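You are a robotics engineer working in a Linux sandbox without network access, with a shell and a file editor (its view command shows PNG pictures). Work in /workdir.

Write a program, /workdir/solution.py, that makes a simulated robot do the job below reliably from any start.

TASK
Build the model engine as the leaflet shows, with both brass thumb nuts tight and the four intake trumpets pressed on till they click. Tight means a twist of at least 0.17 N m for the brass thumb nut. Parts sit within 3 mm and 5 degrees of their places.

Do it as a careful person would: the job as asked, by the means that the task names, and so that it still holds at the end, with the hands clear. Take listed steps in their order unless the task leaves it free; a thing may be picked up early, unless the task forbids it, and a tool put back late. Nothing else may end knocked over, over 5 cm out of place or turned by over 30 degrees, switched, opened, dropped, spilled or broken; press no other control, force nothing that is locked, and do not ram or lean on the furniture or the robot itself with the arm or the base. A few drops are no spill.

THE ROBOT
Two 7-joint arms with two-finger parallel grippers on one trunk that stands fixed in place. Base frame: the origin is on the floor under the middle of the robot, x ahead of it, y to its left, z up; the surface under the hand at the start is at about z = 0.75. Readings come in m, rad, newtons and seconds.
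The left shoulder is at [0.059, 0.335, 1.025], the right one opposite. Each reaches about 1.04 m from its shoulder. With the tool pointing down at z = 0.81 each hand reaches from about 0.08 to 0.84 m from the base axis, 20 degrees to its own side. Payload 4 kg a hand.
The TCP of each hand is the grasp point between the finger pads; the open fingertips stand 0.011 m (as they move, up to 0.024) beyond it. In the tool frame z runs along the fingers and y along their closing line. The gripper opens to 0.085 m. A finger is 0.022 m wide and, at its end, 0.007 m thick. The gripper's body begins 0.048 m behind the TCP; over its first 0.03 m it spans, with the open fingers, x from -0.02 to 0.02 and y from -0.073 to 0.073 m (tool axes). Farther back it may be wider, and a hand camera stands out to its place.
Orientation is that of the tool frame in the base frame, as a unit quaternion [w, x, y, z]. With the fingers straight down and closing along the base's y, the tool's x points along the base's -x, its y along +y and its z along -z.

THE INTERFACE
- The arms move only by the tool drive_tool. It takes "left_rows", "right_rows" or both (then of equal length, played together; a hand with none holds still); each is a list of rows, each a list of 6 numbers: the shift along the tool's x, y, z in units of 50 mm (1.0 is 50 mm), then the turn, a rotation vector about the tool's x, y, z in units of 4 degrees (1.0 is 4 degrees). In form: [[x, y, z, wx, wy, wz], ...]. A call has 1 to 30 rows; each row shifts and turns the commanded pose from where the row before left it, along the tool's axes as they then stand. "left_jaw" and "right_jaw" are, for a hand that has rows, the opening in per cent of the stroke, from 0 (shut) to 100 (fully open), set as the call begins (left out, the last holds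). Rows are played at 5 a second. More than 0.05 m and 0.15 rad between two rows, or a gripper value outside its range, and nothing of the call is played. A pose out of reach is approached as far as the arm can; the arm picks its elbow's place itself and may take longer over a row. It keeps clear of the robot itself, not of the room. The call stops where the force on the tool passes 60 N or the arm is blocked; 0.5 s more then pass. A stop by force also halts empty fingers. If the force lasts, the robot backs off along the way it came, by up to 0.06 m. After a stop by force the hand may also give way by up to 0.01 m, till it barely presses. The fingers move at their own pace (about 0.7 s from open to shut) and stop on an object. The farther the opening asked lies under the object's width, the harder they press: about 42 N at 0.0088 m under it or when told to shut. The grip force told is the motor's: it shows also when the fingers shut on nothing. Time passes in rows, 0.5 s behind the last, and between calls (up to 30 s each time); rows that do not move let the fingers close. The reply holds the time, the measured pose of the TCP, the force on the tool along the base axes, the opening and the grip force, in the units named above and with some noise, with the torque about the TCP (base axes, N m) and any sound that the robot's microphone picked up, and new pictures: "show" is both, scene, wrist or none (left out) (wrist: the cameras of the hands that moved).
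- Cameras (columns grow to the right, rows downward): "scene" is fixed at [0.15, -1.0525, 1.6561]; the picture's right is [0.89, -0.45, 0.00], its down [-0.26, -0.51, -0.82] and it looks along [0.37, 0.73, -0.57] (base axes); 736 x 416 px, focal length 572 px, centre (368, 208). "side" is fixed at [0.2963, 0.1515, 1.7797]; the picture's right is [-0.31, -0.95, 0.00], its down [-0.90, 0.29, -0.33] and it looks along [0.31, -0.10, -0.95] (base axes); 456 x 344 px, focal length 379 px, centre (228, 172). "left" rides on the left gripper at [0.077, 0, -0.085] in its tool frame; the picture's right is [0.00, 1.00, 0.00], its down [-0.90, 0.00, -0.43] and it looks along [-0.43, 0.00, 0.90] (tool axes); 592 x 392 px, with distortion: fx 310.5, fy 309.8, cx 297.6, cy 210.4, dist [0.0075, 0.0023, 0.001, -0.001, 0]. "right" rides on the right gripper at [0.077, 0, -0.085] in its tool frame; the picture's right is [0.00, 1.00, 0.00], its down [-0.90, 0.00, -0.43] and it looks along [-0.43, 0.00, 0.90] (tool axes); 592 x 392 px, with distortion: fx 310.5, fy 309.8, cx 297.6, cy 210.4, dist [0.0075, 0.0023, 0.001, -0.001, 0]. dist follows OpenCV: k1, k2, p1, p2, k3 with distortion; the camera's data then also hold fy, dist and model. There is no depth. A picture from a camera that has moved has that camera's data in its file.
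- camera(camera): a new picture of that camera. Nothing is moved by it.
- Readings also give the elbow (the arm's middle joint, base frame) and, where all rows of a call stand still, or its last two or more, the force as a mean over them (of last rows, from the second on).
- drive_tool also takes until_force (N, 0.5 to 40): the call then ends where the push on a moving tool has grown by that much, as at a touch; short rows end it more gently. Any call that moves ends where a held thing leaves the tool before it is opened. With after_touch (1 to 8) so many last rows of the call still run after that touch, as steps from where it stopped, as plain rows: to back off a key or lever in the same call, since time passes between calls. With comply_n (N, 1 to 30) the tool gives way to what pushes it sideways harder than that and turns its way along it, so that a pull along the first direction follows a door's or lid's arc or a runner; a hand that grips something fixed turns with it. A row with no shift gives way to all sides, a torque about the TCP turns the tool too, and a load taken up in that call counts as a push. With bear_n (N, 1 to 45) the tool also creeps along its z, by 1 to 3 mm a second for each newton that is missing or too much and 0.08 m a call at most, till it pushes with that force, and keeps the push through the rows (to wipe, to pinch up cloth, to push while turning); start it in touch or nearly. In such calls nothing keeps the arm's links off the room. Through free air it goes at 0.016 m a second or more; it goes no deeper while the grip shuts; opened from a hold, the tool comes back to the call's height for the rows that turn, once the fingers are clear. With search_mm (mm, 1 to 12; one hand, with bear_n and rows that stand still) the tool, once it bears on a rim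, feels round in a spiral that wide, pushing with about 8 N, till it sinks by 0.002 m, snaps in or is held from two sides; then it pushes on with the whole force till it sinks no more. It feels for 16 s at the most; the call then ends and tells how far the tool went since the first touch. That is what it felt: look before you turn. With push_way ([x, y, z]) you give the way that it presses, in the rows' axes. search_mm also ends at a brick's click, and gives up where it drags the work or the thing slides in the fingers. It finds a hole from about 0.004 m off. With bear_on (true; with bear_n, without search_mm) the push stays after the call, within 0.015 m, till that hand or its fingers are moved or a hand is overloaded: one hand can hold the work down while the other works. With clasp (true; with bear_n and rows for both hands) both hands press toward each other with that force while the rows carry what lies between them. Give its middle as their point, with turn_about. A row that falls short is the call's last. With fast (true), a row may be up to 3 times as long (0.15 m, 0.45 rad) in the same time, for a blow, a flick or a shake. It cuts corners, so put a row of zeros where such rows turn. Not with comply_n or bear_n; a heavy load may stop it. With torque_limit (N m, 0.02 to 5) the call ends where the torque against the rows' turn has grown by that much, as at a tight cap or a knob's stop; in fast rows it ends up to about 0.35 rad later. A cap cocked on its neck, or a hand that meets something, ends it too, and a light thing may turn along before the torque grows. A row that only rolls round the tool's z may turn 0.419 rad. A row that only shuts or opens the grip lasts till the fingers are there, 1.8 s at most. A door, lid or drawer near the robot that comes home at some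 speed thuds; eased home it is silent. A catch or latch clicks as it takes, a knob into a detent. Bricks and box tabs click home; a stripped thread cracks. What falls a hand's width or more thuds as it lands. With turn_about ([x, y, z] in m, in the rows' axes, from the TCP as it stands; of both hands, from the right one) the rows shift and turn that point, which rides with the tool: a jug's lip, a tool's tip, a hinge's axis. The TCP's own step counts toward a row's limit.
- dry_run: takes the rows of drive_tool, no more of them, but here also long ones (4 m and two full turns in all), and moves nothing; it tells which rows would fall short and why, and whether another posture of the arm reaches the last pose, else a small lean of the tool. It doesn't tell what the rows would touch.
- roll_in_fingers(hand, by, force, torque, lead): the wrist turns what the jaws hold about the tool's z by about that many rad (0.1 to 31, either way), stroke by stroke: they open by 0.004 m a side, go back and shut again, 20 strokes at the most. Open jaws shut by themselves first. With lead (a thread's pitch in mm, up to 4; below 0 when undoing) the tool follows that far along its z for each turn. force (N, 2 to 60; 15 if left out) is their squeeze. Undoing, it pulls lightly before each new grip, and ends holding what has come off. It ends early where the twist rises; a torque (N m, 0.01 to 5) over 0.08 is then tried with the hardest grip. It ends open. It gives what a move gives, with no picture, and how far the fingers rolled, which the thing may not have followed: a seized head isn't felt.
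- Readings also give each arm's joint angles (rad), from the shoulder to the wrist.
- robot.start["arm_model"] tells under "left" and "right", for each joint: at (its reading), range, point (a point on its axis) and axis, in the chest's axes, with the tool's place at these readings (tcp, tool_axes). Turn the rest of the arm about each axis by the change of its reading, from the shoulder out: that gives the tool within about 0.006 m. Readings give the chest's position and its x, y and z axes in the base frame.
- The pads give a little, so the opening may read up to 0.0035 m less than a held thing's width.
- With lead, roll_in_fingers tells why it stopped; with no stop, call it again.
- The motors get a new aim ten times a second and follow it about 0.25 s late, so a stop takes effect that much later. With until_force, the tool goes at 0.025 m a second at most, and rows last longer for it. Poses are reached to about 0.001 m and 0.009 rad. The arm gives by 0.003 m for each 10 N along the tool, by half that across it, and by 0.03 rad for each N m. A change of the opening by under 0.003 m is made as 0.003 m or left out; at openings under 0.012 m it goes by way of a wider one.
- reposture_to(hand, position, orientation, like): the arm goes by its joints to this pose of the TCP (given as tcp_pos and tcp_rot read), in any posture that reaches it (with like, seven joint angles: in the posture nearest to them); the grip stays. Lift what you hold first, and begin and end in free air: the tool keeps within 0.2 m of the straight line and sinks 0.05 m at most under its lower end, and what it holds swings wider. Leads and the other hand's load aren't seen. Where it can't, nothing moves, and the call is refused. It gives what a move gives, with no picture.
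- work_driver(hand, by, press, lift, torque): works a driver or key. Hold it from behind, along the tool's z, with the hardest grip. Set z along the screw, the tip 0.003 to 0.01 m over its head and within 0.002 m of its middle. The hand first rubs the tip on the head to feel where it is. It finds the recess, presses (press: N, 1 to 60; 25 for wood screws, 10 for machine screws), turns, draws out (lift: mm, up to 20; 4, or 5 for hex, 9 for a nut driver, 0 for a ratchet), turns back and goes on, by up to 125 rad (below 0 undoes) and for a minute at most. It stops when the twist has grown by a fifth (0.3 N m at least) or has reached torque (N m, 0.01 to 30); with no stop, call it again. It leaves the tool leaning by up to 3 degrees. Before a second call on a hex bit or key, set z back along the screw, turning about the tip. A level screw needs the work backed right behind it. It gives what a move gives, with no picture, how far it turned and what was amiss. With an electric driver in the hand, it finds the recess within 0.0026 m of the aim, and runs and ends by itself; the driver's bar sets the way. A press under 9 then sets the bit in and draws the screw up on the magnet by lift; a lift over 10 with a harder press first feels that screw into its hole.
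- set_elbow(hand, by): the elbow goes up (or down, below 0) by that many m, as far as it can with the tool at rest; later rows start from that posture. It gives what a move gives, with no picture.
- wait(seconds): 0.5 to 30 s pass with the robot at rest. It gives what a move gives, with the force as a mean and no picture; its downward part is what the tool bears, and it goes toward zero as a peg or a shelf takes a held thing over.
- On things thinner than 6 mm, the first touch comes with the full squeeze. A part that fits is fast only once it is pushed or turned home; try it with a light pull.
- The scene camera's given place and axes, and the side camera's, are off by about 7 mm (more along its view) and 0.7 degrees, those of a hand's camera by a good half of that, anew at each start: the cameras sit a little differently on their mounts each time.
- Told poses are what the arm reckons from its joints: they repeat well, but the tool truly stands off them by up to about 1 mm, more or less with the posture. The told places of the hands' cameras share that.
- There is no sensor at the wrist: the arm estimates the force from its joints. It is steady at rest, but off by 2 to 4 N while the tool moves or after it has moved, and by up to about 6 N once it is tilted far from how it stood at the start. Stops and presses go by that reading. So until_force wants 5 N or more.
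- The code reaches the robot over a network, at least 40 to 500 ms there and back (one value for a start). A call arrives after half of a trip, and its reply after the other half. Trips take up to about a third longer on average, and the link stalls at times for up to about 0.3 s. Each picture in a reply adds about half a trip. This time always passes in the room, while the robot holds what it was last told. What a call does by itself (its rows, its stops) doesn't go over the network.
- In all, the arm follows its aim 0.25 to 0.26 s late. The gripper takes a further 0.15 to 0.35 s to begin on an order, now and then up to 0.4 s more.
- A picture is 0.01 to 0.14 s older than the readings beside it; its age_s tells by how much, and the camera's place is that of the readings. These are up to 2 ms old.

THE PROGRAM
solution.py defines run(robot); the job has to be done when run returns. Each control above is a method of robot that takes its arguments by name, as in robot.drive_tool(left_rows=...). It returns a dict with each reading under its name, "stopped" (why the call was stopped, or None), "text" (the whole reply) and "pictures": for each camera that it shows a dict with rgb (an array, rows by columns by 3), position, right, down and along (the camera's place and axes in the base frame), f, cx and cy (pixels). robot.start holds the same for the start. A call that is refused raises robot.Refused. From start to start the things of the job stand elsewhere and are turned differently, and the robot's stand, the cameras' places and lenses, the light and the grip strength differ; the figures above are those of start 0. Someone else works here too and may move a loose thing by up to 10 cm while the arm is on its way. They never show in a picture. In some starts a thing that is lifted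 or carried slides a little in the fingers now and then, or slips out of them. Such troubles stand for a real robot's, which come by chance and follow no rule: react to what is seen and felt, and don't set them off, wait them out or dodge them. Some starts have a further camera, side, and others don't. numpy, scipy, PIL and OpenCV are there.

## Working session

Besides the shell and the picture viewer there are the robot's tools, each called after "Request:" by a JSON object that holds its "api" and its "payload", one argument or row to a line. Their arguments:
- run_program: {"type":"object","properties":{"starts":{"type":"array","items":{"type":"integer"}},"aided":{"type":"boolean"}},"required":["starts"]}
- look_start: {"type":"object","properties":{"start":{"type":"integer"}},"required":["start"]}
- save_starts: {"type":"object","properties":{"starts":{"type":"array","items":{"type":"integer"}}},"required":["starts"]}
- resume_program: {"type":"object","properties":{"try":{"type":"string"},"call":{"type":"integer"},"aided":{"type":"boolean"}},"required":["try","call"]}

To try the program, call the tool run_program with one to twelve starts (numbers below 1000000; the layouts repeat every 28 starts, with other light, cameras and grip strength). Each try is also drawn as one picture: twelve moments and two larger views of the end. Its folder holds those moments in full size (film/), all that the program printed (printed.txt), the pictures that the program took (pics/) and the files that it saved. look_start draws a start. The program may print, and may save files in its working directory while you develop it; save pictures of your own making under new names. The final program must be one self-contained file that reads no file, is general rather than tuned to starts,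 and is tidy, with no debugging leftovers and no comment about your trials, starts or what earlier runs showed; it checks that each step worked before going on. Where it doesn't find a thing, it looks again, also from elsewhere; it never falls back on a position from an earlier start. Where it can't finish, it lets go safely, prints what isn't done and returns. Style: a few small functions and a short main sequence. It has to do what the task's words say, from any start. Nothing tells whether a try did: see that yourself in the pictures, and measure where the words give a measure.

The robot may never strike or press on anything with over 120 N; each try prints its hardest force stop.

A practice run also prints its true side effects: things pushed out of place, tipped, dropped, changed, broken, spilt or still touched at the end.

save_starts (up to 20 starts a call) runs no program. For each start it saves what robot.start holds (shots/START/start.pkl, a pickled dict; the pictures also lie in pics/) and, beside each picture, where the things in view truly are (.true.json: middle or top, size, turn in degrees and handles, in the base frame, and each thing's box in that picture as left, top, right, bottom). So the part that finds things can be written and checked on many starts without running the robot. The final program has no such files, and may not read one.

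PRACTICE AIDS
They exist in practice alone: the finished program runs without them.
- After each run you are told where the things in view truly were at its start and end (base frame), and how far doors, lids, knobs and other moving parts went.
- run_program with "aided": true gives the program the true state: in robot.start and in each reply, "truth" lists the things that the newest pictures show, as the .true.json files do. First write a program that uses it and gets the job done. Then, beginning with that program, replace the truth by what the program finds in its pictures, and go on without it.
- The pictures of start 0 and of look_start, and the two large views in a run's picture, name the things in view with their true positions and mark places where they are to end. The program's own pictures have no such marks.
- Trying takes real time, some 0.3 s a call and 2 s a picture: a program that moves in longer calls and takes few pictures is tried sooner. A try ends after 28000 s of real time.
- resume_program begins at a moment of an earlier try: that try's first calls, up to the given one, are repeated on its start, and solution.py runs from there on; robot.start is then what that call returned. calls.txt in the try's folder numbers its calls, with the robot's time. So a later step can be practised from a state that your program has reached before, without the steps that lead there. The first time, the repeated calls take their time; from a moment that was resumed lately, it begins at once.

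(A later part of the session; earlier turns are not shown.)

```bash
cd /workdir/dev/src; cat 1_shapes.py 2_vision.py
```

```text
"""Builds the model engine of the leaflet with two arms and their hand cameras.

Lengths are in mm and angles in degrees; a pose is a 4 x 4 matrix. Every part is found
by fitting a wire model of it to the edges in the hand cameras' pictures.
"""
import re
from collections import Counter
from contextlib import suppress
from dataclasses import dataclass, field, replace
from functools import cached_property, lru_cache
from itertools import product, takewhile

import cv2
import numpy as np
from numpy.linalg import inv, norm
from scipy.spatial import KDTree
from scipy.spatial.transform import Rotation

TABLE = 750.0
BENCH = (320, 940, -560, 560)  # x and y range in which parts are looked for
X, Y, Z = np.eye(3)
GREY, RED, GOLD, NOT_GREY, NOT_GOLD = (0, 1), (1, 1), (2, 1), (0, 0), (2, 0)  # tints, and if they are there


# ---------------------------------------------------------------- poses

def frame(x=0, y=0, z=0, yaw=0, pitch=0, roll=0):
    """The pose with this origin and these turns about z, y and x."""
    return rigid(Rotation.from_euler("ZYX", [yaw, pitch, roll], degrees=True), (x, y, z))


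def rigid(rotation, origin):
    pose = np.eye(4)
    pose[:3, :3], pose[:3, 3] = rotation.as_matrix(), origin
    return pose


def nudge(step):
    """The pose of a small step: three shifts and a rotation vector."""
    return rigid(Rotation.from_rotvec(step[3:], degrees=True), step[:3])


def as_step(pose):
    return np.r_[pose[:3, 3], Rotation.from_matrix(pose[:3, :3]).as_rotvec(degrees=True)]


def shifted(pose, by):
    return frame(*by) @ pose


def moved(pose, points):
    return np.asarray(points) @ pose[:3, :3].T + pose[:3, 3]


def heading(vector):
    return np.degrees(np.arctan2(vector[..., 1], vector[..., 0]))


def apart(a, b):
    return norm(a[:3, 3] - b[:3, 3])


# ---------------------------------------------------------------- wire models

class Shape:
    """Boxes and rods, with points along the edges that a camera sees of them."""

    def __init__(self, pitch=3.0, bonus=0.0):
        self.pitch = pitch
        self.bonus = bonus              # added to its edges' score: above 0 if glints drown them
        self.solids = np.zeros((0, 9))  # centre, half size, 1 for each axis across a rod
        self.marks = np.zeros((0, 7))   # point, direction, radius if it is a rod's side
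        self.probes = np.zeros((0, 5))  # point, which tint, whether it is there

    def line(self, a, b, radius=0.0):
        a, way = np.array(a, float), np.subtract(b, a)
        count = max(2, round(norm(way) / self.pitch))
        points = a + np.outer((np.arange(count) + 0.5) / count, way)
        self.marks = np.r_[self.marks, np.c_[points, [[*way / norm(way), radius]] * count]]
        return self

    def outline(self, xs, ys, z):
        for x, y in zip(xs, ys):
            self.line((x, ys[0], z), (x, ys[1], z)).line((xs[0], y, z), (xs[1], y, z))
        return self

    def ring(self, centre, radius, axis=Z):
        count = max(12, round(8 * radius / self.pitch))
        angle = (np.arange(count)[:, None] + 0.5) * 2 * np.pi / count
        out = np.cos(angle) * np.roll(axis, 1) + np.sin(angle) * np.roll(axis, 2)
        marks = np.c_[centre + radius * out, np.cross(axis, out), np.zeros(count)]
        self.marks = np.r_[self.marks, marks]
        return self

    def solid(self, xs, ys, zs):
        spans = np.array([xs, ys, zs], float)
        self.solids = np.r_[self.solids, [[*spans.mean(1), *np.ptp(spans, axis=1) / 2, 0, 0, 0]]]
        return self

    def box(self, xs, ys, zs):
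        for x, y in product(xs, ys):
            self.line((x, y, zs[0]), (x, y, zs[1]))
        return self.solid(xs, ys, zs).outline(xs, ys, zs[0]).outline(xs, ys, zs[1])

    def rod(self, radius, span, axis=Z, at=(0, 0, 0), rims=(0, 1)):
        ends = at + np.outer(span, axis)
        half = radius * (1 - axis) + axis * np.ptp(span) / 2
        self.solids = np.r_[self.solids, [[*ends.mean(0), *half, *1 - axis]]]
        for rim in rims:
            self.ring(ends[rim], radius, axis)
        return self.line(*ends, radius).line(*ends, -radius)

    def paint(self, xs, ys, zs, colour):
        self.probes = np.r_[self.probes, [(*point, *colour) for point in product(xs, ys, zs)]]
        return self

    def joined(self, other, at=(0, 0, 0)):
        both = Shape()
        both.solids = np.r_[self.solids, other.solids + np.r_[at, np.zeros(6)]]
        both.marks, both.probes = np.r_[self.marks, other.marks + np.r_[at, np.zeros(4)]], self.probes
        return both

    def edges(self, eye):
        """Points and directions of the edges that are in sight from the eye."""
        points, ways, radius = self.marks[:, :3], self.marks[:, 3:6], self.marks[:, 6:]
        out = eye - points
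        out -= ways * (out * ways).sum(1, keepdims=True)
        far = norm(out, axis=1, keepdims=True) + 1e-9
        lean = np.clip(radius / far, -1, 1)
        points = points + radius * (out * lean + np.cross(ways, out) * np.sqrt(1 - lean ** 2)) / far
        seen = (abs(lean[:, 0]) < 0.9) & ~self.hides(points, eye)
        return points[seen], ways[seen]

    def hides(self, points, eye):
        """Whether the line from each point to the eye runs through a solid."""
        centre, half, across = np.split(self.solids, 3, axis=1)
        half = half - 0.3
        start, way = points[:, None] - centre, (eye - points)[:, None] + 1e-9
        first, last = (-half * np.sign(way) - start) / way, (half * np.sign(way) - start) / way
        a, b = (way ** 2 * across).sum(2) + 1e-12, (way * start * across).sum(2)
        c = (start ** 2 * across).sum(2) - (half * across).max(1) ** 2
        root, is_rod = np.sqrt(np.maximum(b * b - a * c, 0)), across.any(1)
        first = np.maximum(first.max(2), np.where(is_rod, (-b - root) / a, 0))
        last = np.minimum(last.min(2), np.where(is_rod, (-b + root) / a, 1))
        return (np.maximum(first, 0) < np.minimum(last, 1)).any(1)

    def gap(self, points):
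        """About how far each point is from the solids; below 0 inside."""
        centre, half, across = np.split(self.solids, 3, axis=1)
        off = abs(points[:, None] - centre)
        off = np.where(across, norm(off * across, axis=2, keepdims=True), off)
        return (off - half).max(2).min(1)

    @cached_property
    def skin(self):
        """Points spread over the solids' surfaces."""
        found = []
        for centre, half, across in self.solids.reshape(-1, 3, 3):
            steps = [np.linspace(-1, 1, 2 + int(min(h / 3, 1 + h / 8))) for h in half]
            unit = np.array([p for p in product(*steps) if np.abs(p).max() == 1])
            reach = np.maximum(norm(unit * across, axis=1, keepdims=True), 1)
            found.append(centre + half * np.where(across, unit / reach, unit))
        return np.vstack(found)


def both(size):
    return -size, size


STUDS = ((-68, 10), (68, -10))
CYLINDERS = (-42, -14, 14, 42)
SPIGOT_ROW = -29
DECK, BLOCK_TOP, HEAD_TOP, COVER_TOP, STUD_TOP = 43.7, 83.7, 103.7, 127.7, 139


def crankcase():
    shape = Shape(4).solid(both(102), both(48), (1, 15)).outline(both(102), both(48), 15)
    shape.outline(both(102), both(48), 2).outline(both(35), (-43, -33), 15.3)
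    shape.outline(both(78), both(21), 15.3).outline(both(56), both(15), DECK)
    for side in both(1):
        shape.solid(both(78), (15 * side, 21 * side), (15, DECK))
        shape.line((-78, 21 * side, DECK), (78, 21 * side, DECK))
        for end in both(1):
            shape.solid((56 * end, 78 * end), (4.2 * side, 21 * side), (15, DECK))
            shape.line((56 * end, 4.2 * side, DECK), (78 * end, 4.2 * side, DECK))
            shape.line((78 * end, 4.2 * side, DECK), (78 * end, 21 * side, DECK))
            shape.line((78 * end, 21 * side, 15), (78 * end, 21 * side, DECK))
    for x, y in STUDS:
        shape.rod(3, (DECK, STUD_TOP), at=(x, y, 0), rims=())
    shape.paint(range(-30, 31, 10), [38], [15], GREY).paint(range(-30, 31, 10), [-38], [15], NOT_GREY)
    return shape.paint(both(92), (-40, 0, 40), [15], GREY)


def drilled(shape, top):
    """Block, head and cover each have a hole for either stud."""
    for x, y in STUDS:
        shape.ring((x, y, top), 3.4)
    return shape


def block():
    shape = drilled(Shape().box(both(78), both(17.6), (0, 40)), 40)
    for x in CYLINDERS:
        shape.ring((x, 0, 40), 12.8)
    return shape.paint(both(68), both(8), [30], GREY).paint(both(28), both(12), [30], GREY)


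def head():
    shape = drilled(Shape().box(both(78), both(17.6), (0, 20)), 20).box(both(55), (-39, -17.6), (8, 20))
    for x, side in product(both(26), both(1)):
        shape.box((x - 3, x + 3), (3.8 * side, 9 * side), (20, 33))
    for x in CYLINDERS:
        shape.rod(5, (20, 26.5), at=(x, SPIGOT_ROW, 0), rims=(0,)).ring((x, SPIGOT_ROW, 27.5), 4)
    return shape.paint((-70, -40, 0, 40, 70), [0], [15], GREY).paint(CYLINDERS, [-30], [15], GREY)


def cover():
    shape = Shape().box(both(78), both(17), (0, 20.5)).solid(both(75), both(14), (20, 24))
    return drilled(shape, 24).paint(range(-70, 71, 28), both(12), [18], RED)


def crankshaft():
    shape = Shape(bonus=0.4).rod(3.9, (-80, -51), X, rims=()).rod(3.9, (51, 80), X, rims=())
    for x, side in product(CYLINDERS, both(6.5)):
        shape.rod(11.5, (x + side - 2.5, x + side + 2.5), X).paint([x + side], [0], [5], GREY)
        shape.paint([x + side], [3 * side], [0], NOT_GREY)
    shape.paint([84.5], (-8, 0, 8), [5], GREY).paint([-84], (-4, 0, 4), [2], GOLD)
    return shape.rod(16.9, (80.9, 88), X).rod(10, (-86.6, -81.1), X)


def camshaft():
    shape = Shape(2, bonus=0.6).rod(3, both(51), X)
    for x, side in product((7, 17.5, 34.5, 46), both(1)):
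        shape.rod(5.3, (x * side - 3, x * side + 3), X).paint([x * side], both(1), [1], GREY)
    shape.paint((-50, -48, 48, 50), both(1), [0], GREY).paint((-57, -55, 55, 57), both(1), [0], NOT_GREY)
    return shape.paint(range(-48, 49, 8), both(8.5), [0], NOT_GREY)


def shaft_rest():
    """Its thin plate is modelled as sunk into the table, since a fingertip may well land on it."""
    shape = Shape(bonus=0.1).solid(both(71), both(36), (-4, -2)).outline(both(71), both(36), 4)
    for end, side in product(both(1), repeat=2):
        shape.box((61.3 * end, 68.7 * end), (16.7 + 5.8 * side, 16.7 + 12 * side), (4, 29.3))
        shape.box((23.5 * end, 28.5 * end), (-20.4 + 5 * side, -20.4 + 10 * side), (4, 22))
    return shape.paint(both(50), (-30, -10), [4], NOT_GREY)


def liner():
    shape = Shape(2, bonus=-0.14).rod(9.9, (0, 25), rims=(0,)).rod(12, (25, 28), rims=(1,)).ring(28 * Z, 7.9)
    return shape.paint(both(7), both(7), [28], NOT_GOLD).paint(both(14), both(14), [28], NOT_GREY)


def thumb_nut():
    shape = Shape(2).rod(12.4, (5, 14), rims=(0,)).ring(15 * Z, 11.85).ring(15 * Z, 3.2)
    return shape.paint(both(6), both(6), [13], GOLD)


def trumpet():
    shape = Shape(2).rod(9.1, (0, 3)).rod(7, (3, 34), rims=()).rod(10.8, (41, 42), rims=(1,))
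    return shape.solid(both(6), both(6), (34, 41)).paint([0], both(4), (4, 15, 27, 38), GOLD)


def tip_depth(width):
    """How far the fingertips stand beyond the TCP at this opening."""
    return np.sqrt(57.5 ** 2 - (width / 2 - 5.5) ** 2) - 33


@lru_cache
def gripper_shape(width):
    """Fingers and gripper body, in the tool's frame."""
    shape, tip = Shape(), tip_depth(width)
    for side in both(1):
        for half, thick, near, far in ((11, 7.5, 0, 10), (11, 12, 10, 34), (15, 28, 34, 62)):
            shape.solid(both(half), (side * width / 2, side * (width / 2 + thick)), (tip - far, tip - near))
    return shape.solid(both(20), both(63 + width / 8), (-100, -48))


@lru_cache
def hand_shape(width):
    """The gripper with the camera and the wrist behind it."""
    shape = Shape().solid((-62, 38), both(38), (-140, -76)).solid((62, 102), both(14), (-114, -78))
    return shape.solid((-46, 74), both(47), (-240, -140)).joined(gripper_shape(width))


def pad_edges(width):
    """The edges of the finger pads that the hand's own camera sees."""
    shape, tip = Shape(2), tip_depth(width)
    for side in both(1):
        y = side * width / 2
        shape.line((-11, y, tip - 34), (-11, y, tip - 4)).line((-8, y, tip), (8, y, tip))
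        shape.line((11, y + 1.55 * side, tip - 32), (11, y + 1.55 * side, tip - 4))
        shape.line((10.4, y + side, tip - 0.6), (10.4, y + 6 * side, tip - 0.6))
    return shape


# ---------------------------------------------------------------- seeing

MOUNT = frame(77, 0, -84.3, pitch=-25.5) @ frame(yaw=90)  # a hand camera in its tool's frame
ON_TABLE = (20, 20, 0.3, 0.05, 0.05, 20)  # how far a fit may shift and turn a thing, per axis


def grain(image):
    """Edge directions as complex numbers of the doubled angle, of length near 1 on a clear edge."""
    shade = cv2.GaussianBlur(np.log(image + 15), (0, 0), 0.8)
    gx, gy = (cv2.Sobel(shade, -1, dx, 1 - dx, scale=1 / 8) for dx in (1, 0))
    xx, yy, xy = (cv2.transform(a * b, np.ones((1, 3))) for a, b in ((gx, gx), (gy, gy), (gx, gy)))
    return (xx - yy + 2j * xy) / (xx + yy + 0.004)


class View:
    """One picture of a hand camera, with the place it was taken from."""

    def __init__(self, picture, hand):
        self.hand, self.width = hand, hand.width
        self.lens = np.array([[picture["f"], 0, picture["cx"]],
                              [0, picture.get("fy", picture["f"]), picture["cy"]], [0, 0, 1]])
        bent = np.array(picture.get("dist", np.zeros(5)), float)
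        self.image = cv2.undistort(picture["rgb"].astype(np.float32), self.lens, bent)
        axes = np.c_[picture["right"], picture["down"], picture["along"]]
        self.tool = rigid(Rotation.from_matrix(axes), 1000 * np.array(picture["position"])) @ inv(MOUNT)
        self.blockers = [(gripper_shape(round(self.width - 2)), self.tool)]

    @property
    def camera(self):
        return self.tool @ self.hand.mount

    @cached_property
    def grain(self):
        return grain(self.image)

    @cached_property
    def hue(self):
        shade = np.log(self.image + 10)
        return cv2.transform(shade, np.array([[-1.0, 0, 1], [1, -1, 0], [0, 1, -1]]))

    @cached_property
    def tint(self):
        """How much greyer, redder and more golden than the wooden table each pixel is: 0 to 1."""
        return np.clip((self.hue - self.hand.wood - 0.1) / 0.22, 0, 1).astype(np.float32)

    def pixels(self, points):
        """Where points of the camera's frame show."""
        return points[..., :2] / np.maximum(points[..., 2:], 1) * self.lens.diagonal()[:2] + self.lens[:2, 2]

    def shows(self, points, others=()):
        """Which points of the base frame lie in the picture with nothing in front of them."""
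        spots = self.pixels(moved(inv(self.camera), points))
        seen = ((spots > 6) & (spots < np.subtract(self.image.shape[1::-1], 7))).all(1)
        for shape, pose in [*self.blockers, *others]:
            back = inv(pose)
            seen[seen] = ~shape.hides(moved(back, points[seen]), moved(back, self.camera[:3, 3]))
        return seen

    def edges(self, shape, pose, others=()):
        points, ways = shape.edges(moved(inv(pose), self.camera[:3, 3]))
        seen = self.shows(moved(pose, points), others)
        return points[seen], ways[seen]

    def trace(self, edges, pose):
        """The pixels of model edges and the unit vectors across them."""
        to_camera = inv(self.camera) @ pose
        spots = self.pixels(moved(to_camera, edges[0]))
        along = self.pixels(moved(to_camera, edges[0] + 0.1 * edges[1])) - spots
        return spots, along[:, ::-1] * (1, -1) / (norm(along, axis=1, keepdims=True) + 1e-9)

    def sample(self, spots, image=None):
        spots = spots.astype(np.float32)
        return cv2.remap(self.image if image is None else image, spots[..., 0], spots[..., 1],
                         cv2.INTER_CUBIC, borderMode=cv2.BORDER_REPLICATE)

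    def agreement(self, edges, pose):
        """For each model edge point, how well the picture's edges run along it: -1 to 1."""
        spots, across = self.trace(edges, pose)
        column, row = np.clip(np.rint(spots), 0, np.subtract(self.image.shape[1::-1], 1)).astype(int).T
        return (self.grain[row, column] * (across @ (1, -1j)) ** 2).real

    def miscolour(self, shape, pose, others=()):
        """For each of the model's colour probes in sight, how wrong the picture's tint is: 0 to 1."""
        points, (which, wanted) = moved(pose, shape.probes[:, :3]), shape.probes[:, 3:].T
        tints = self.sample(self.pixels(moved(inv(self.camera), points))[None], self.tint)[0]
        return abs(which.astype(int).choose(tints.T) - wanted)[self.shows(points, others)]

    def measure(self, edges, pose, reach):
        """Pixels from each model edge point to the picture's edge, their weights, and
        how each point's pixel follows a step of the thing."""
        spots, across = self.trace(edges, pose)
        steps = np.arange(-reach - 1, reach + 1.1, 0.5)
        strip = spots[:, None] + steps[:, None] * across[:, None]
        colour = sum(self.sample(strip + k * across[:, None, ::-1] * (1, -1)) for k in (-1, 0, 1)) / 3
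        slope = norm(colour[:, 2:] - colour[:, :-2], axis=2)
        peaks = (slope[:, 1:-1] >= slope[:, :-2]) & (slope[:, 1:-1] > slope[:, 2:])
        liking = peaks * np.sqrt(slope[:, 1:-1]) * np.exp(-(steps[2:-2] / reach) ** 2)
        best, rows = liking.argmax(1), np.arange(len(spots))
        before, peak, after = (slope[rows, best + k] for k in range(3))
        miss = steps[best + 2] + 0.25 * (before - after) / np.minimum(before - 2 * peak + after, -1e-6)
        weight = peaks.any(1) * np.clip((peak - 3) / 17, 0, 1)
        to_camera = inv(self.camera) @ pose
        points, gain = moved(to_camera, edges[0]), across * self.lens.diagonal()[:2]
        pull = np.c_[gain, -(gain * points[:, :2]).sum(1) / points[:, 2]] / points[:, 2:] @ to_camera[:3, :3]
        return np.where(weight > 0, miss, 0), weight, np.c_[pull, np.radians(np.cross(edges[0], pull))]


def solve(miss, weight, slopes, reach, stiffness, drift):
    """The step that best explains the misses, outliers aside, against a spring to the first guess."""
    step = np.zeros(len(stiffness))
    for _ in range(6):
        trust = weight / (1 + ((miss - slopes @ step) / (0.2 * reach)) ** 2) / 4
        firmness = slopes.T @ (trust[:, None] * slopes) + stiffness
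        step = np.linalg.solve(firmness, slopes.T @ (trust * miss) - stiffness @ drift)
    return step


def sightings(shape, pose, views, others=()):
    found = [(view, view.edges(shape, pose, others)) for view in views]
    return [(view, edges) for view, edges in found if len(edges[0]) > 5]


def rating(shape, agreement, miscolour):
    return (agreement + shape.bonus) * np.maximum(1.2 - 1.2 * miscolour / max(shape.probes[:, 4].mean(), 0.5), 0)


def likeness(shape, pose, views, others=()):
    """How well the pictures' edges bear out a thing at this pose: about 0 for not at all, 1 at best."""
    lines = [view.agreement(edges, pose) for view, edges in sightings(shape, pose, views, others)]
    return np.concatenate(lines + [np.zeros(10)]).mean()


def match(shape, pose, views, others=()):
    """The same by edges and colour together, for a thing on the table."""
    wrong = [view.miscolour(shape, pose, others) for view in views]
    return rating(shape, likeness(shape, pose, views, others), np.concatenate(wrong + [[1]]).mean())


def fit(shape, guess, views, play=ON_TABLE, others=(), axes=None, reaches=(9, 5, 3, 2, 2)):
    """The pose near the guess at which the model's edges lie on the pictures'.
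    The play is about the given axes; without them, about the guess's own."""
    pose = guess
    basis = np.kron(np.eye(2), np.eye(3) if axes is None else guess[:3, :3].T @ axes[:3, :3])
    stiffness = basis @ np.diag(np.power(play, -2.0)) @ basis.T
    for turn, reach in enumerate(reaches):
        if turn in (0, 2):
            seen = sightings(shape, pose, views, others)
        if not seen:
            break
        parts = map(np.concatenate, zip(*[view.measure(edges, pose, reach) for view, edges in seen]))
        pose = pose @ nudge(solve(*parts, reach, stiffness, as_step(inv(guess) @ pose)))
    return pose


def best_fit(shape, guesses, views, play, others, axes):
    """The likeness and pose of the best fit from these guesses, of which the first has a lead."""
    poses = [fit(shape, guess, views, play, others, axes) for guess in guesses]
    scores = np.array([likeness(shape, pose, views, others) for pose in poses])
    best = np.argmax(scores + 0.12 * (np.arange(len(poses)) == 0))
    return scores[best], poses[best]


def calibrate(views, shape=None, pose=None, reaches=(5, 3, 2, 2)):
    """Fits the cameras' mounts to their hands' own fingers and, if given, to a thing on the table."""
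    hands = list({view.hand.name: view.hand for view in views}.values())
    stiffness = np.diag(np.power((20.0, 20, 20, 2, 2, 2) * len(hands) + (20, 20, 0.02, 0.02, 0.02, 20), -2))
    for reach in reaches:
        rows = []
        for view in views:
            marks = pad_edges(view.width).marks
            targets = [((marks[:, :3], marks[:, 3:6]), view.tool, 0)]
            targets += [(edges, pose, 1) for _, edges in sightings(shape, pose, [view])] if shape else []
            for edges, place, is_free in targets:
                miss, weight, slopes = view.measure(edges, place, reach)
                link = inv(view.camera) @ place
                pull, twist = slopes[:, :3] @ link[:3, :3].T, slopes[:, 3:] @ link[:3, :3].T
                twist = twist + np.radians(np.cross(link[:3, 3], pull))
                by_mounts = np.kron([hand is view.hand for hand in hands], np.c_[-pull, -twist])
                rows.append((miss, weight, np.c_[by_mounts, is_free * slopes]))
        drift = np.concatenate([as_step(inv(MOUNT) @ hand.mount) for hand in hands] + [np.zeros(6)])
        steps = solve(*map(np.concatenate, zip(*rows)), reach, stiffness, drift).reshape(-1, 6)
        for hand, step in zip(hands, steps):
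            hand.mount = hand.mount @ nudge(step)
        pose = pose @ nudge(steps[-1]) if shape else None


def find_mount(hand, views):
    """A first calibration from the fingers alone, wherever the camera sits on its mount."""
    pads = [(view, np.split(pad_edges(view.width).marks[::2, :6], 2, axis=1)) for view in views]

    def fitness(mount):
        hand.mount = mount
        return np.mean([view.agreement(edges, view.tool).mean() for view, edges in pads])

    def refined(mount):
        hand.mount = mount
        calibrate(views, reaches=(6, 4, 3, 2, 2))
        return hand.mount

    shifts = product(np.arange(-10, 10.1, 1.25), np.arange(-10, 10.1, 2.5), np.arange(-12, 12.1, 4))
    mounts = sorted((MOUNT @ frame(*shift) for shift in shifts), key=fitness)
    hand.mount = max(map(refined, mounts[-8:]), key=fitness)


def flattened(image, warp, size):
    return cv2.warpPerspective(image, warp, size, flags=cv2.WARP_INVERSE_MAP | cv2.INTER_LINEAR)


class PlanView:
    """Several views laid over each other at any height, to search a stretch of the table."""
    CELL, LAYER, WAYS, RIM = 1.5, 5, 8, 80

    def __init__(self, views, area, others=()):
        self.views, self.others, self.corner = views, others, np.array(area[::2], float)
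        self.size = tuple(int(np.ptp(span) / self.CELL) for span in (area[:2], area[2:]))
        self.layers = {}

    @cached_property
    def masks(self):
        """For each view, a small picture of how much each pixel counts."""
        masks = []
        for view in self.views:
            columns, rows = np.meshgrid(*(np.arange(0, n, 4) for n in view.image.shape[1::-1]))
            rays = np.c_[columns.ravel(), rows.ravel(), np.ones(rows.size)] @ inv(view.lens).T
            fall = np.maximum(-rays @ view.camera[2, :3], 0.01)
            on_table = moved(view.camera, rays * ((view.camera[2, 3] - TABLE) / fall)[:, None])
            free = view.shows(on_table, self.others).reshape(rows.shape)
            steep = (fall / norm(rays, axis=1)).reshape(rows.shape)
            masks.append((cv2.erode(free.astype(np.uint8), np.ones((3, 3))) * steep ** 2).astype(np.float32))
        return masks

    def layer(self, index):
        """Maps of what lies at this height: one for each edge direction, then the tints."""
        if index not in self.layers:
            total = np.zeros((*self.size[::-1], 6), np.float32)
            plane = np.array([[self.CELL, 0, self.corner[0]], [0, self.CELL, self.corner[1]],
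                              [0, 0, TABLE + index * self.LAYER], [0, 0, 1]])
            for view, mask in zip(self.views, self.masks):
                warp = view.lens @ inv(view.camera)[:3] @ plane
                weight = flattened(mask, np.diag([0.25, 0.25, 1]) @ warp, self.size)
                x, y, w, h = cv2.boundingRect((weight > 0).astype(np.uint8))
                if w > 4 and h > 4:
                    warp = warp @ [[1, 0, x], [0, 1, y], [0, 0, 1]]
                    lines, tint = grain(flattened(view.image, warp, (w, h))), flattened(view.tint, warp, (w, h))
                    maps = np.dstack([lines.real, lines.imag, tint, np.ones((h, w), np.float32)])
                    total[y:y + h, x:x + w] += maps * weight[y:y + h, x:x + w, None]
            real, imaginary, *tints = np.moveaxis(total[..., :5] / (total[..., 5:] + 0.1), 2, 0)
            angles = np.arange(self.WAYS, dtype=np.float32) * 2 * np.pi / self.WAYS
            maps = [real * np.cos(angle) + imaginary * np.sin(angle) for angle in angles] + tints
            self.layers[index] = [np.pad(one, self.RIM) for one in maps]
        return self.layers[index]

    def under(self, point, which):
        """One of the maps, shifted so that each cell holds what lies at this offset from it."""
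        x, y = np.rint(point[:2] / self.CELL).astype(int) + self.RIM
        return self.layer(round(point[2] / self.LAYER))[which][y:y + self.size[1], x:x + self.size[0]]

    def search(self, shape, lie, yaws, count):
        """The likeliest poses of a thing that lies so on the table, turned by one of the yaws."""
        points, ways = shape.edges(moved(inv(lie), 1e4 * Z))
        level = np.flatnonzero((abs(ways @ lie[2, :3]) < 0.5) & (moved(lie, points)[:, 2] > 4))
        level = level[np.linspace(0, len(level) - 1, min(len(level), 90)).astype(int)]
        best, best_yaw = np.zeros(self.size[::-1], np.float32), np.zeros(self.size[::-1])
        for yaw in yaws:
            pose, lines, wrong = frame(yaw=yaw) @ lie, np.zeros_like(best), np.zeros_like(best)
            for point, way in zip(moved(pose, points[level]), ways[level] @ pose[:3, :3].T):
                lines += self.under(point, round((heading(way) + 90) * self.WAYS / 180) % self.WAYS)
            for point, (which, wanted) in zip(moved(pose, shape.probes[:, :3]), shape.probes[:, 3:]):
                wrong += abs(self.under(point, self.WAYS + int(which)) - int(wanted))
            score = rating(shape, lines / len(level), wrong / len(shape.probes))
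            best_yaw[score > best] = yaw
            best = np.maximum(best, score)
        peaks = np.argwhere((best > 0) & (best == cv2.dilate(best, np.ones((7, 7)))))
        peaks = peaks[np.argsort(-best[tuple(peaks.T)])[:count]]
        return [frame(*self.corner + self.CELL * peak[::-1], TABLE, best_yaw[tuple(peak)]) @ lie for peak in peaks]

    def clutter(self):
        """Points on whatever else is on the table: other kits and the leaning leaflets."""
        def maps(index):
            return [one[self.RIM:-self.RIM, self.RIM:-self.RIM] for one in self.layer(index)[self.WAYS:]]

        def points(mask, z):
            return np.c_[self.corner + 4 * self.CELL * np.argwhere(mask[::4, ::4])[:, ::-1], np.full(mask[::4, ::4].sum(), z)]

        found, filled = [], True
        for index in range(10):
            filled &= cv2.blur(np.max(maps(index), axis=0), (3, 3)) > 0.7
            found.append(points(filled, TABLE + index * self.LAYER))
        found = [layer[layer[:, 0] < 770] for layer in found]
        grey, other = maps(0)[0], cv2.blur(np.max(maps(0), axis=0), (41, 21))
        edge = cv2.blur(np.roll(grey, -3, 1) - np.roll(grey, 3, 1), (1, 31))
        feet = points((edge > 0.45) & (np.roll(other, -22, 1) > 0.55), TABLE)
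        found += [feet[feet[:, 0] > 750] + (0.53 * z, 0, z) for z in range(0, 260, 15)]
        return np.vstack(found)
```

```bash
cd /workdir/dev/src; cat 3_parts.py 4_hands.py 5_plan.py
```

```text
# ---------------------------------------------------------------- the parts

DOWN = frame(pitch=180)  # fingers down, camera on the robot's side


@dataclass(eq=False)
class Grip:
    held: np.ndarray  # the part's pose in the tool's frame
    width: float
    final: bool       # whether the part can be fitted to the engine in this grip
    cost: float = 0


@dataclass(eq=False)
class Lie:
    """A way in which a part may rest on the table."""
    pose: np.ndarray
    yaws: range
    play: tuple = ON_TABLE


@dataclass(eq=False)
class Kind:
    """A kind of part: its model, and how it may lie and be taken."""
    name: str
    shape: Shape
    lies: list                                 # the first is the handiest
    grips: list = field(default_factory=list)
    twins: list = field(default_factory=list)  # turns that leave it as it is
    rocks: list = field(default_factory=list)  # leans that the closing fingers may give it


@dataclass(eq=False)
class Part:
    kind: Kind
    lie: Lie
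    pose: np.ndarray

    def reaches_into(self, other):
        middles = moved(inv(other.pose) @ self.pose, self.kind.shape.solids[:, :3])
        return other.kind.shape.gap(middles).min() < 0


@dataclass(eq=False)
class Step:
    """One part's way onto the engine, in the crankcase's frame."""
    kind: Kind
    seat: tuple
    level: float      # the height that the fingertips have to stay above
    entry: float      # the part's height just before it meets what guides it
    aside: float = 0  # how far off to look from, if the part hides its seat
    force: float = 15
    nudges: tuple = ((0, 0), (1, 0), (-1, 0), (0, 1), (0, -1))  # tried in turn where it does not go in


def turned(pose, step, play=ON_TABLE, ends=(0, 180)):
    return [Lie(pose, range(end, end + 180, step), play) for end in ends]


def grips(tips, floor, width, tilts, final, lie=np.eye(4), cost=0):
    """Grips from above on a part that lies so, tilted about the closing line by each of the tilts.
    The fingertips are at tips, or as much higher as keeps their corners above the floor."""
    found = []
    for tilt, yaw in product(tilts, (0, 180)):
        height = max(tips[2], floor + 11 * abs(np.sin(np.radians(tilt))))
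        tool = frame(*tips[:2], height, pitch=tilt) @ frame(yaw=yaw) @ DOWN @ frame(z=-tip_depth(width))
        found.append(Grip(inv(tool) @ lie, width, abs(tilt) <= final, cost))
    return found


def rocking(y, z):
    return [frame(y=y, z=z, roll=roll) @ frame(y=-y, z=-z) for roll in both(10)]


SLOPING = (20, 20, 8, 0.01, 8, 20)  # a shaft lies on the table, on a wooden rest or half on each
STANDING = [Lie(frame(), range(1), ON_TABLE[:5] + (0.01,))]
TOPPLED = frame(-21, 0, 9.2, pitch=87.5)
TILTS = (0, -10, 10, -20, 20, -30, 30)
FLIPS = [frame(), frame(yaw=180)]
ROLLS = [frame(roll=roll) for roll in TILTS]
SPINS = [frame(yaw=yaw) for yaw in range(0, 360, 15)]

BLOCK = Kind("cylinder block", block(), turned(frame(), 3, ends=[0]),
             grips((0, 0, 12), 4, 35.6, TILTS, 20), FLIPS, rocking(0, 25))
HEAD = Kind("cylinder head", head(), turned(frame(), 3),
            grips((0, -10.7, 4), 2, 57, TILTS, 20), [frame()], rocking(-10.7, 14))
COVER = Kind("cam cover", cover(), turned(frame(), 3, ends=[0]),
             grips((0, 0, 10), 9, 35, TILTS, 20), FLIPS, rocking(0, 17))
CRANKSHAFT = Kind("crankshaft", crankshaft(),
                  turned(frame(z=13.5, pitch=-2.4), 3, SLOPING) + turned(frame(z=24), 3, SLOPING),
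                  [grip for x in (14, 0, 28) for grip in grips((x, 0, -5), -8, 23.5, TILTS, 10, cost=abs(x - 14) / 10)],
                  ROLLS)
CAMSHAFT = Kind("camshaft", camshaft(),
                [Lie(frame(z=z), range(0, 180, 4), SLOPING) for z in (6.5, 13, 19)],
                grips((0, 0, -4), -4, 12, TILTS, 10) + grips((40, 0, -4), -4, 12, (0, 20, 40), -1, cost=12),
                [flip @ roll for flip in FLIPS for roll in ROLLS])
LINER = Kind("cylinder liner", liner(), STANDING, grips((0, 0, 20), 2, 24, TILTS, 20), SPINS)
NUT = Kind("thumb nut", thumb_nut(), STANDING, grips((0, 0, 3), 2, 25, TILTS, 0), SPINS)
TRUMPET = Kind("intake trumpet", trumpet(), STANDING + turned(TOPPLED, 10),
               grips((0, 0, 32), 2, 22, TILTS, 0)
               + grips((-7, 0, 2), 2, 14.2, (35, 45, 55), 0, TOPPLED)
               + grips((-3, 0, 2), 2, 14.2, TILTS, -1, TOPPLED)
               + grips((0, 0, 2), 2, 42, (20, -20, 30, -30), -1, frame(yaw=90) @ TOPPLED), SPINS)

REST = Kind("shafts' rest", shaft_rest(), turned(frame(), 3))
PINS = np.array([frame(x, y, 8, way, 30) @ frame(yaw=yaw) @ DOWN @ frame(z=-tip_depth(0))  # shut fingers on its plate
                 for x, y, way, yaw in product((-52, 0, 52), both(29), range(0, 360, 45), range(0, 360, 45))])

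OVER_STUDS = STUD_TOP + 5
STEPS = [Step(CRANKSHAFT, (0, 0, 39), DECK, DECK + 20),
         Step(BLOCK, (0, 0, DECK), DECK, OVER_STUDS, 50),
         *[Step(LINER, (x, 0, BLOCK_TOP - 28), BLOCK_TOP, BLOCK_TOP + 6) for x in CYLINDERS],
         Step(HEAD, (0, 0, BLOCK_TOP), BLOCK_TOP, OVER_STUDS, 55),
         Step(CAMSHAFT, (0, 0, HEAD_TOP + 10.3), HEAD_TOP, HEAD_TOP + 22, 45,
              nudges=((4, 0), (-4, 0), (0, 1.5), (0, -1.5), (8, 0), (-8, 0))),
         Step(COVER, (0, 0, HEAD_TOP), HEAD_TOP, OVER_STUDS, 50),
         *[Step(NUT, (x, y, COVER_TOP), COVER_TOP, OVER_STUDS) for x, y in STUDS],
         *[Step(TRUMPET, (x, SPIGOT_ROW, HEAD_TOP), HEAD_TOP, COVER_TOP + 4, force=10) for x in CYLINDERS]]


def candidates(wanted, plan):
    """(match, part) for the places where the views seem to show the wanted parts, best first."""
    found = []
    for kind, lie in [(kind, lie) for kind in wanted for lie in kind.lies]:
        for guess in plan.search(kind.shape, lie.pose, lie.yaws, 2 * wanted[kind] + 1):
            pose = fit(kind.shape, guess, plan.views, lie.play, plan.others, guess @ inv(lie.pose), (5, 3, 2, 2))
            found.append((match(kind.shape, pose, plan.views, plan.others), Part(kind, lie, pose)))
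    return sorted(found, key=lambda entry: -entry[0])


# ---------------------------------------------------------------- moving

CRUISE = TABLE + 230  # the TCP's height on the way, clear of the studs with any part in hand
UPPER_ARM, FOREARM, WRIST = 421, 314, 309  # the last from the wrist's middle to the TCP
ROLL = (-330, 3)      # how far the wrist's last joint can roll the tool
AT_EASE = [0, 0.3, -0.3, 1.6, 0.1, 1.3, 2]  # joint angles with neither shoulder nor wrist turned over


class Trouble(Exception):
    """A step did not go as it should."""


def upward(tool):
    """The way nearest to straight up in which the fingers slide off what they straddle."""
    way = Z - tool[:3, 1] * tool[2, 1]
    return way / norm(way)


def backed(tool, by):
    return shifted(tool, by * upward(tool))


class Hand:
    """One arm with its gripper and camera."""

    def __init__(self, robot, name):
        self.robot, self.name, self.side = robot, name, 1 if name == "right" else -1
        self.shoulder = np.array([59, -330 * self.side, 1025])
        self.rest = frame(390, -530 * self.side, 1030, -90 * self.side) @ DOWN
        self.mount, self.wood = MOUNT, np.zeros(3)
        self.skew = np.eye(4)         # the camera's reckoning of the tool against the arm's
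        self.part = self.grip = None  # what it holds, and how
        self.clicked = False
        self.note(robot.start)
        self.aim = self.pose

    def note(self, reply):
        """Takes in a reply's readings, and its picture if there is one."""
        read = {key[len(self.name) + 1:]: value for key, value in reply.items() if key.startswith(self.name)}
        told = rigid(Rotation.from_quat(np.roll(read["tcp_rot"], -1)), 1000 * np.array(read["tcp_pos"]))
        self.width, self.joints = 1000 * read["gripper_width"], list(read["joint angles"])
        picture = (reply.get("pictures") or {}).get(self.name)
        if picture:
            self.view = View(picture, self)
            self.skew = inv(told) @ self.view.tool
        self.pose, self.reply, self.push = told @ self.skew, reply, read["wrist_force"][2]
        self.clicked |= any(sound in reply["text"] for sound in ("snap", "click"))

    def bearing(self, poses):
        return heading(poses[..., :3, 3] - self.shoulder)

    def roll_at(self, poses, near=np.mean(ROLL)):
        """The tool's roll at these poses, counted as the wrist's last joint does."""
        x, z = poses[..., :3, 0], poses[..., :3, 2]
        roll = self.side * (heading(-x - z * x[..., 2:] / (1.0001 - z[..., 2:])) - self.bearing(poses))
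        return (roll - near + 180) % 360 + near - 180

    def strain(self, poses):
        """How hard these poses are for the arm: near 0 if easy, infinite if out of its range.
        The wrist has to stay bent downward, since it may turn over where it is straight."""
        z, roll = poses[..., :3, 2], self.roll_at(poses)
        out = poses[..., :3, 3] - WRIST * z - self.shoulder
        far, level = norm(out, axis=-1), norm(out[..., :2], axis=-1)
        fold = np.arccos(np.clip((FOREARM ** 2 + far ** 2 - UPPER_ARM ** 2) / (2 * FOREARM * far), -1, 1))
        slope, ahead = np.arctan2(out[..., 2], level) - fold, (z * out)[..., :2].sum(-1) / level
        bend = np.degrees(np.arcsin(np.clip(ahead * np.sin(slope) - z[..., 2] * np.cos(slope), -1, 1)))
        bend = np.where(ahead * np.cos(slope) + z[..., 2] * np.sin(slope) > 0, bend, 180 - bend)
        cramped = np.maximum(0, far - 670) + np.maximum(0, 250 - out[..., 0]) + 4 * np.maximum(0, abs(bend - 60) - 32)
        cost = cramped / 15 + far / 600 + 6 * (1 + z[..., 2]) + abs(roll + 110) / 200
        in_range = (280 < far) & (far < 728) & (8 < bend) & (bend < 108) & (ROLL[0] < roll) & (roll < ROLL[1])
        return np.where(in_range & (z[..., 2] < -0.55), cost, np.inf)

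    def route(self, *stops, pace=(48, 7.2)):
        """Poses at most a pace apart (mm, degrees) from the present aim through the stops."""
        def posture(pose, roll):
            lean = Rotation.align_vectors([pose[:3, 2]], [-Z])[0].as_rotvec(degrees=True)
            return np.r_[pose[:3, 3], lean[:2], self.bearing(pose) + self.side * roll]

        poses, a = [], posture(self.aim, self.roll_at(self.aim, np.degrees(self.joints[6]) - 160))
        for b in [posture(stop, self.roll_at(stop)) for stop in stops]:
            count = int(max(norm((b - a)[:3]) / pace[0], norm((b - a)[3:]) / pace[1])) + 1
            for x, y, z, *lean, yaw in np.linspace(a, b, count + 1)[1:]:
                poses.append(nudge([x, y, z, *lean, 0]) @ frame(yaw=yaw) @ DOWN)
            a = b
        return poses

    def line(self, by, pace=40):
        """Poses that shift the aim straight by so much."""
        count = int(norm(by) / pace) + 1
        return [shifted(self.aim, np.multiply(by, (k + 1) / count)) for k in range(count)]

    def high(self, pose):
        """The pose lifted to cruising height, and drawn in as far as reach and leaflets ask."""
        pose = shifted(pose, (min(0, 730 - pose[0, 3]), 0, max(0, CRUISE - pose[2, 3])))
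        out = moved(pose, -WRIST * Z) - self.shoulder
        spare = min(1, np.sqrt(max(710 ** 2 - out[2] ** 2, 0)) / norm(out[:2]))
        return shifted(pose, (spare - 1) * out * (1, 1, 0))

    def rows(self, poses):
        steps = [as_step(inv(a) @ b) for a, b in zip([self.aim, *poses], poses)]
        return {self.name + "_rows": (np.array(steps) / [50, 50, 50, 4, 4, 4]).tolist()}

    def can_follow(self, *stops):
        poses = self.route(*stops, pace=(500, 60))
        return len(poses) <= 30 and "fall short" not in self.robot.dry_run(**self.rows(poses))["text"]

    def order(self, poses, opening=None):
        """The arguments of a drive through the poses."""
        order, self.aim = self.rows(poses), poses[-1]
        if opening is not None:
            order[self.name + "_jaw"] = float(np.clip(opening / 0.853, 0, 100))
        return order

    def drive(self, poses, opening=None, look=False, **options):
        """Plays the poses, with a picture at the end if asked; returns why that was stopped, if it was."""
        poses = poses + poses[-1:] * look
        for first in range(0, len(poses), 30):
            show = "wrist" if look and first + 30 >= len(poses) else "none"
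            self.note(self.robot.drive_tool(**self.order(poses[first:first + 30], opening), show=show, **options))
            is_short = self.reply["stopped"] or "out of reach" in self.reply["text"]
            if is_short:
                self.aim = self.pose
            if self.part and self.width < self.grip.width - 5:
                name, self.part = self.part.kind.name, None
                raise Trouble(f"the {name} slipped out of the fingers")
            if is_short:
                return self.reply["stopped"]

    def go(self, *stops, **options):
        """Moves through free air."""
        if self.drive(self.route(*stops), **options) or norm(as_step(inv(stops[-1]) @ self.pose)) > 8:
            raise Trouble(f"the {self.name} hand did not get where it was sent")

    def travel(self, pose, **options):
        self.go(self.high(self.pose), self.high(pose), pose, **options)

    def park(self):
        if apart(self.pose, self.rest) > 20:
            self.travel(self.rest)

    def withdraw(self):
        """Lifts the hand clear from wherever it is, and sets the arm right if a joint has turned over."""
        self.aim = self.pose
        if self.pose[2, 3] < CRUISE - 50:
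            self.rise(CRUISE - 40 - self.pose[2, 3])
        self.drive(self.route(self.high(self.pose)))
        if self.joints[1] < 0 or abs(self.joints[4]) > 2 or self.joints[5] < 0:
            turn = np.roll(Rotation.from_matrix(self.rest[:3, :3]).as_quat(), 1)
            self.note(self.robot.reposture_to(hand=self.name, position=list(self.rest[:3, 3] / 1000),
                                              orientation=list(turn), like=AT_EASE))
            self.aim = self.pose

    def settle(self, pose, within=0.5):
        """Corrects small misses, which the joints' friction leaves, until the tool is at the pose."""
        for _ in range(4):
            miss = as_step(inv(self.pose) @ pose)
            if norm(np.r_[pose[:3, :3] @ miss[:3] * (1, 1, 0.5), miss[3:] * 1.2]) < within:
                break
            count = int(max(norm(miss[:3]) / 40, norm(miss[3:]) / 7)) + 1
            self.drive([self.aim @ nudge(miss * (k + 1) / count) for k in range(count)])

    def lower(self, height, force=12, way=Z):
        """Goes down to this height of the TCP or till it meets that force; returns how far above it ends."""
        self.drive(self.line(way * (height - self.pose[2, 3]) / way[2], 8), until_force=force)
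        return self.pose[2, 3] - height

    def rise(self, by, **options):
        self.drive(self.line(by * upward(self.aim), 20), **options)

    def jaws(self, opening):
        self.drive([self.aim], opening)

    def ease(self):
        """Takes off the push with which the tool bears on something."""
        if self.pose[2, 3] > self.aim[2, 3] + 1.5:
            self.drive(self.line((self.pose[2, 3] - self.aim[2, 3]) * Z))


# ---------------------------------------------------------------- planning

SPARE = 13    # how much wider than a part the fingers open to take it
REGRIP = 15   # the cost of putting a part down to take it anew


@dataclass(eq=False)
class Plan:
    """A way to take a part and bring it somewhere."""
    cost: float
    hand: Hand
    grip: Grip
    part: Part
    turn: np.ndarray  # from the part as it lies to the part as it is gripped
    goal: np.ndarray
    lie: Lie = None   # how it is put down, if the goal is not its seat

    @property
    def pick(self):
        return self.part.pose @ self.turn @ inv(self.grip.held)

    @property
    def place(self):
        return self.goal @ inv(self.grip.held)


def crowding(hand, tool, shape, cloud):
    """A cost for how near the hand comes to the cloud's points on its way down to this pose."""
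    above, gap = backed(tool, 60), 99
    between = shifted(above, (hand.high(above) - above)[:3, 3] / 2)
    for pose in (tool, backed(tool, 20), above, between):
        points = moved(inv(pose), cloud)
        gap = shape.gap(points[(abs(points - (20, 0, -100)) < (100, 95, 145)).all(1)]).min(initial=gap)
    return min(max(12 - gap, 0) ** 2 / 25, 20) + 20 * (gap < 1)


def effort(hand, tools, width, cloud, extra=0, tries=12):
    """The cost of coming down to the easiest of these poses, and which one that is."""
    shape, best = hand_shape(round(width)), (np.inf, 0)
    room = tools[:, 2, :3] @ shape.skin.T + tools[:, 2, 3:] - np.where(shape.skin[:, 2] > -40, 0.5, 10)
    costs = hand.strain(tools) + 0.3 * np.minimum(hand.strain(shifted(tools, 55 * Z)), 70) + extra
    costs[room.min(1) < TABLE] = np.inf
    for index in np.argsort(costs)[:tries]:
        if costs[index] < best[0] - 0.3:
            near = cloud[norm(cloud[:, :2] - tools[index, :2, 3], axis=1) < 240]
            best = min(best, (costs[index] + crowding(hand, tools[index], shape, near), index))
    return best


def short_of_seat(step, grip, seat):
    """How far above its seat a part is let go, so that the fingertips stay clear of the engine."""
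    tips = moved(seat @ inv(grip.held), gripper_shape(round(grip.width)).skin)
    return max(0, step.level + 1.2 - tips[:, 2].min())


def ways_to_take(hands, part, cloud):
    """(cost, hand, grip, turn) for each hand and grip in which the part can be taken."""
    kind = part.kind
    turns = np.array(kind.twins + [twin @ rock for twin in kind.twins for rock in kind.rocks])
    extra = 4 * (np.arange(len(turns)) >= len(kind.twins))
    for hand, grip in product(hands, kind.grips):
        cost, index = effort(hand, part.pose @ turns @ inv(grip.held), grip.width + SPARE, cloud, extra + grip.cost)
        if cost < np.inf:
            yield cost, hand, grip, turns[index]


def clear_places(kind, lie, cloud):
    """Free places, left, right and in the middle and at several yaws, to put a part down so."""
    tree, around = KDTree(cloud[:, :2]), np.array(list(product(range(-80, 81, 20), repeat=2)))
    for middle, yaw in product(((460, 0), (460, 200), (460, -200)), (0, 60, -60, 120, -120, 180)[:len(lie.yaws)]):
        pose = frame(*middle, TABLE, yaw) @ lie.pose
        room = tree.query(around[:, None] + moved(pose, kind.shape.skin[::5])[:, :2])[0].min(1)
        best = np.argmax(np.minimum(room, 75) - 0.1 * norm(around, axis=1))
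        if room[best] > 15:
            yield shifted(pose, (*around[best], 0))


@dataclass(eq=False)
class Target:
    """Where a part may be brought: the seat, or a place on the table from which to take it anew."""
    goals: np.ndarray  # the part's poses there
    put: callable      # for a hand and a grip, the cost from there on and the best of the goals
    lie: Lie = None


def transfers(takes, targets):
    """Plans that join each way of taking a part with each target, cheapest first."""
    plans = []
    for (cost, part, hand, grip, turn), target in product(takes, targets):
        more, index = target.put(hand, grip)
        if more < np.inf:
            plans.append(Plan(cost + more, hand, grip, part, turn, target.goals[index], target.lie))
    return sorted(plans, key=lambda plan: plan.cost)
```

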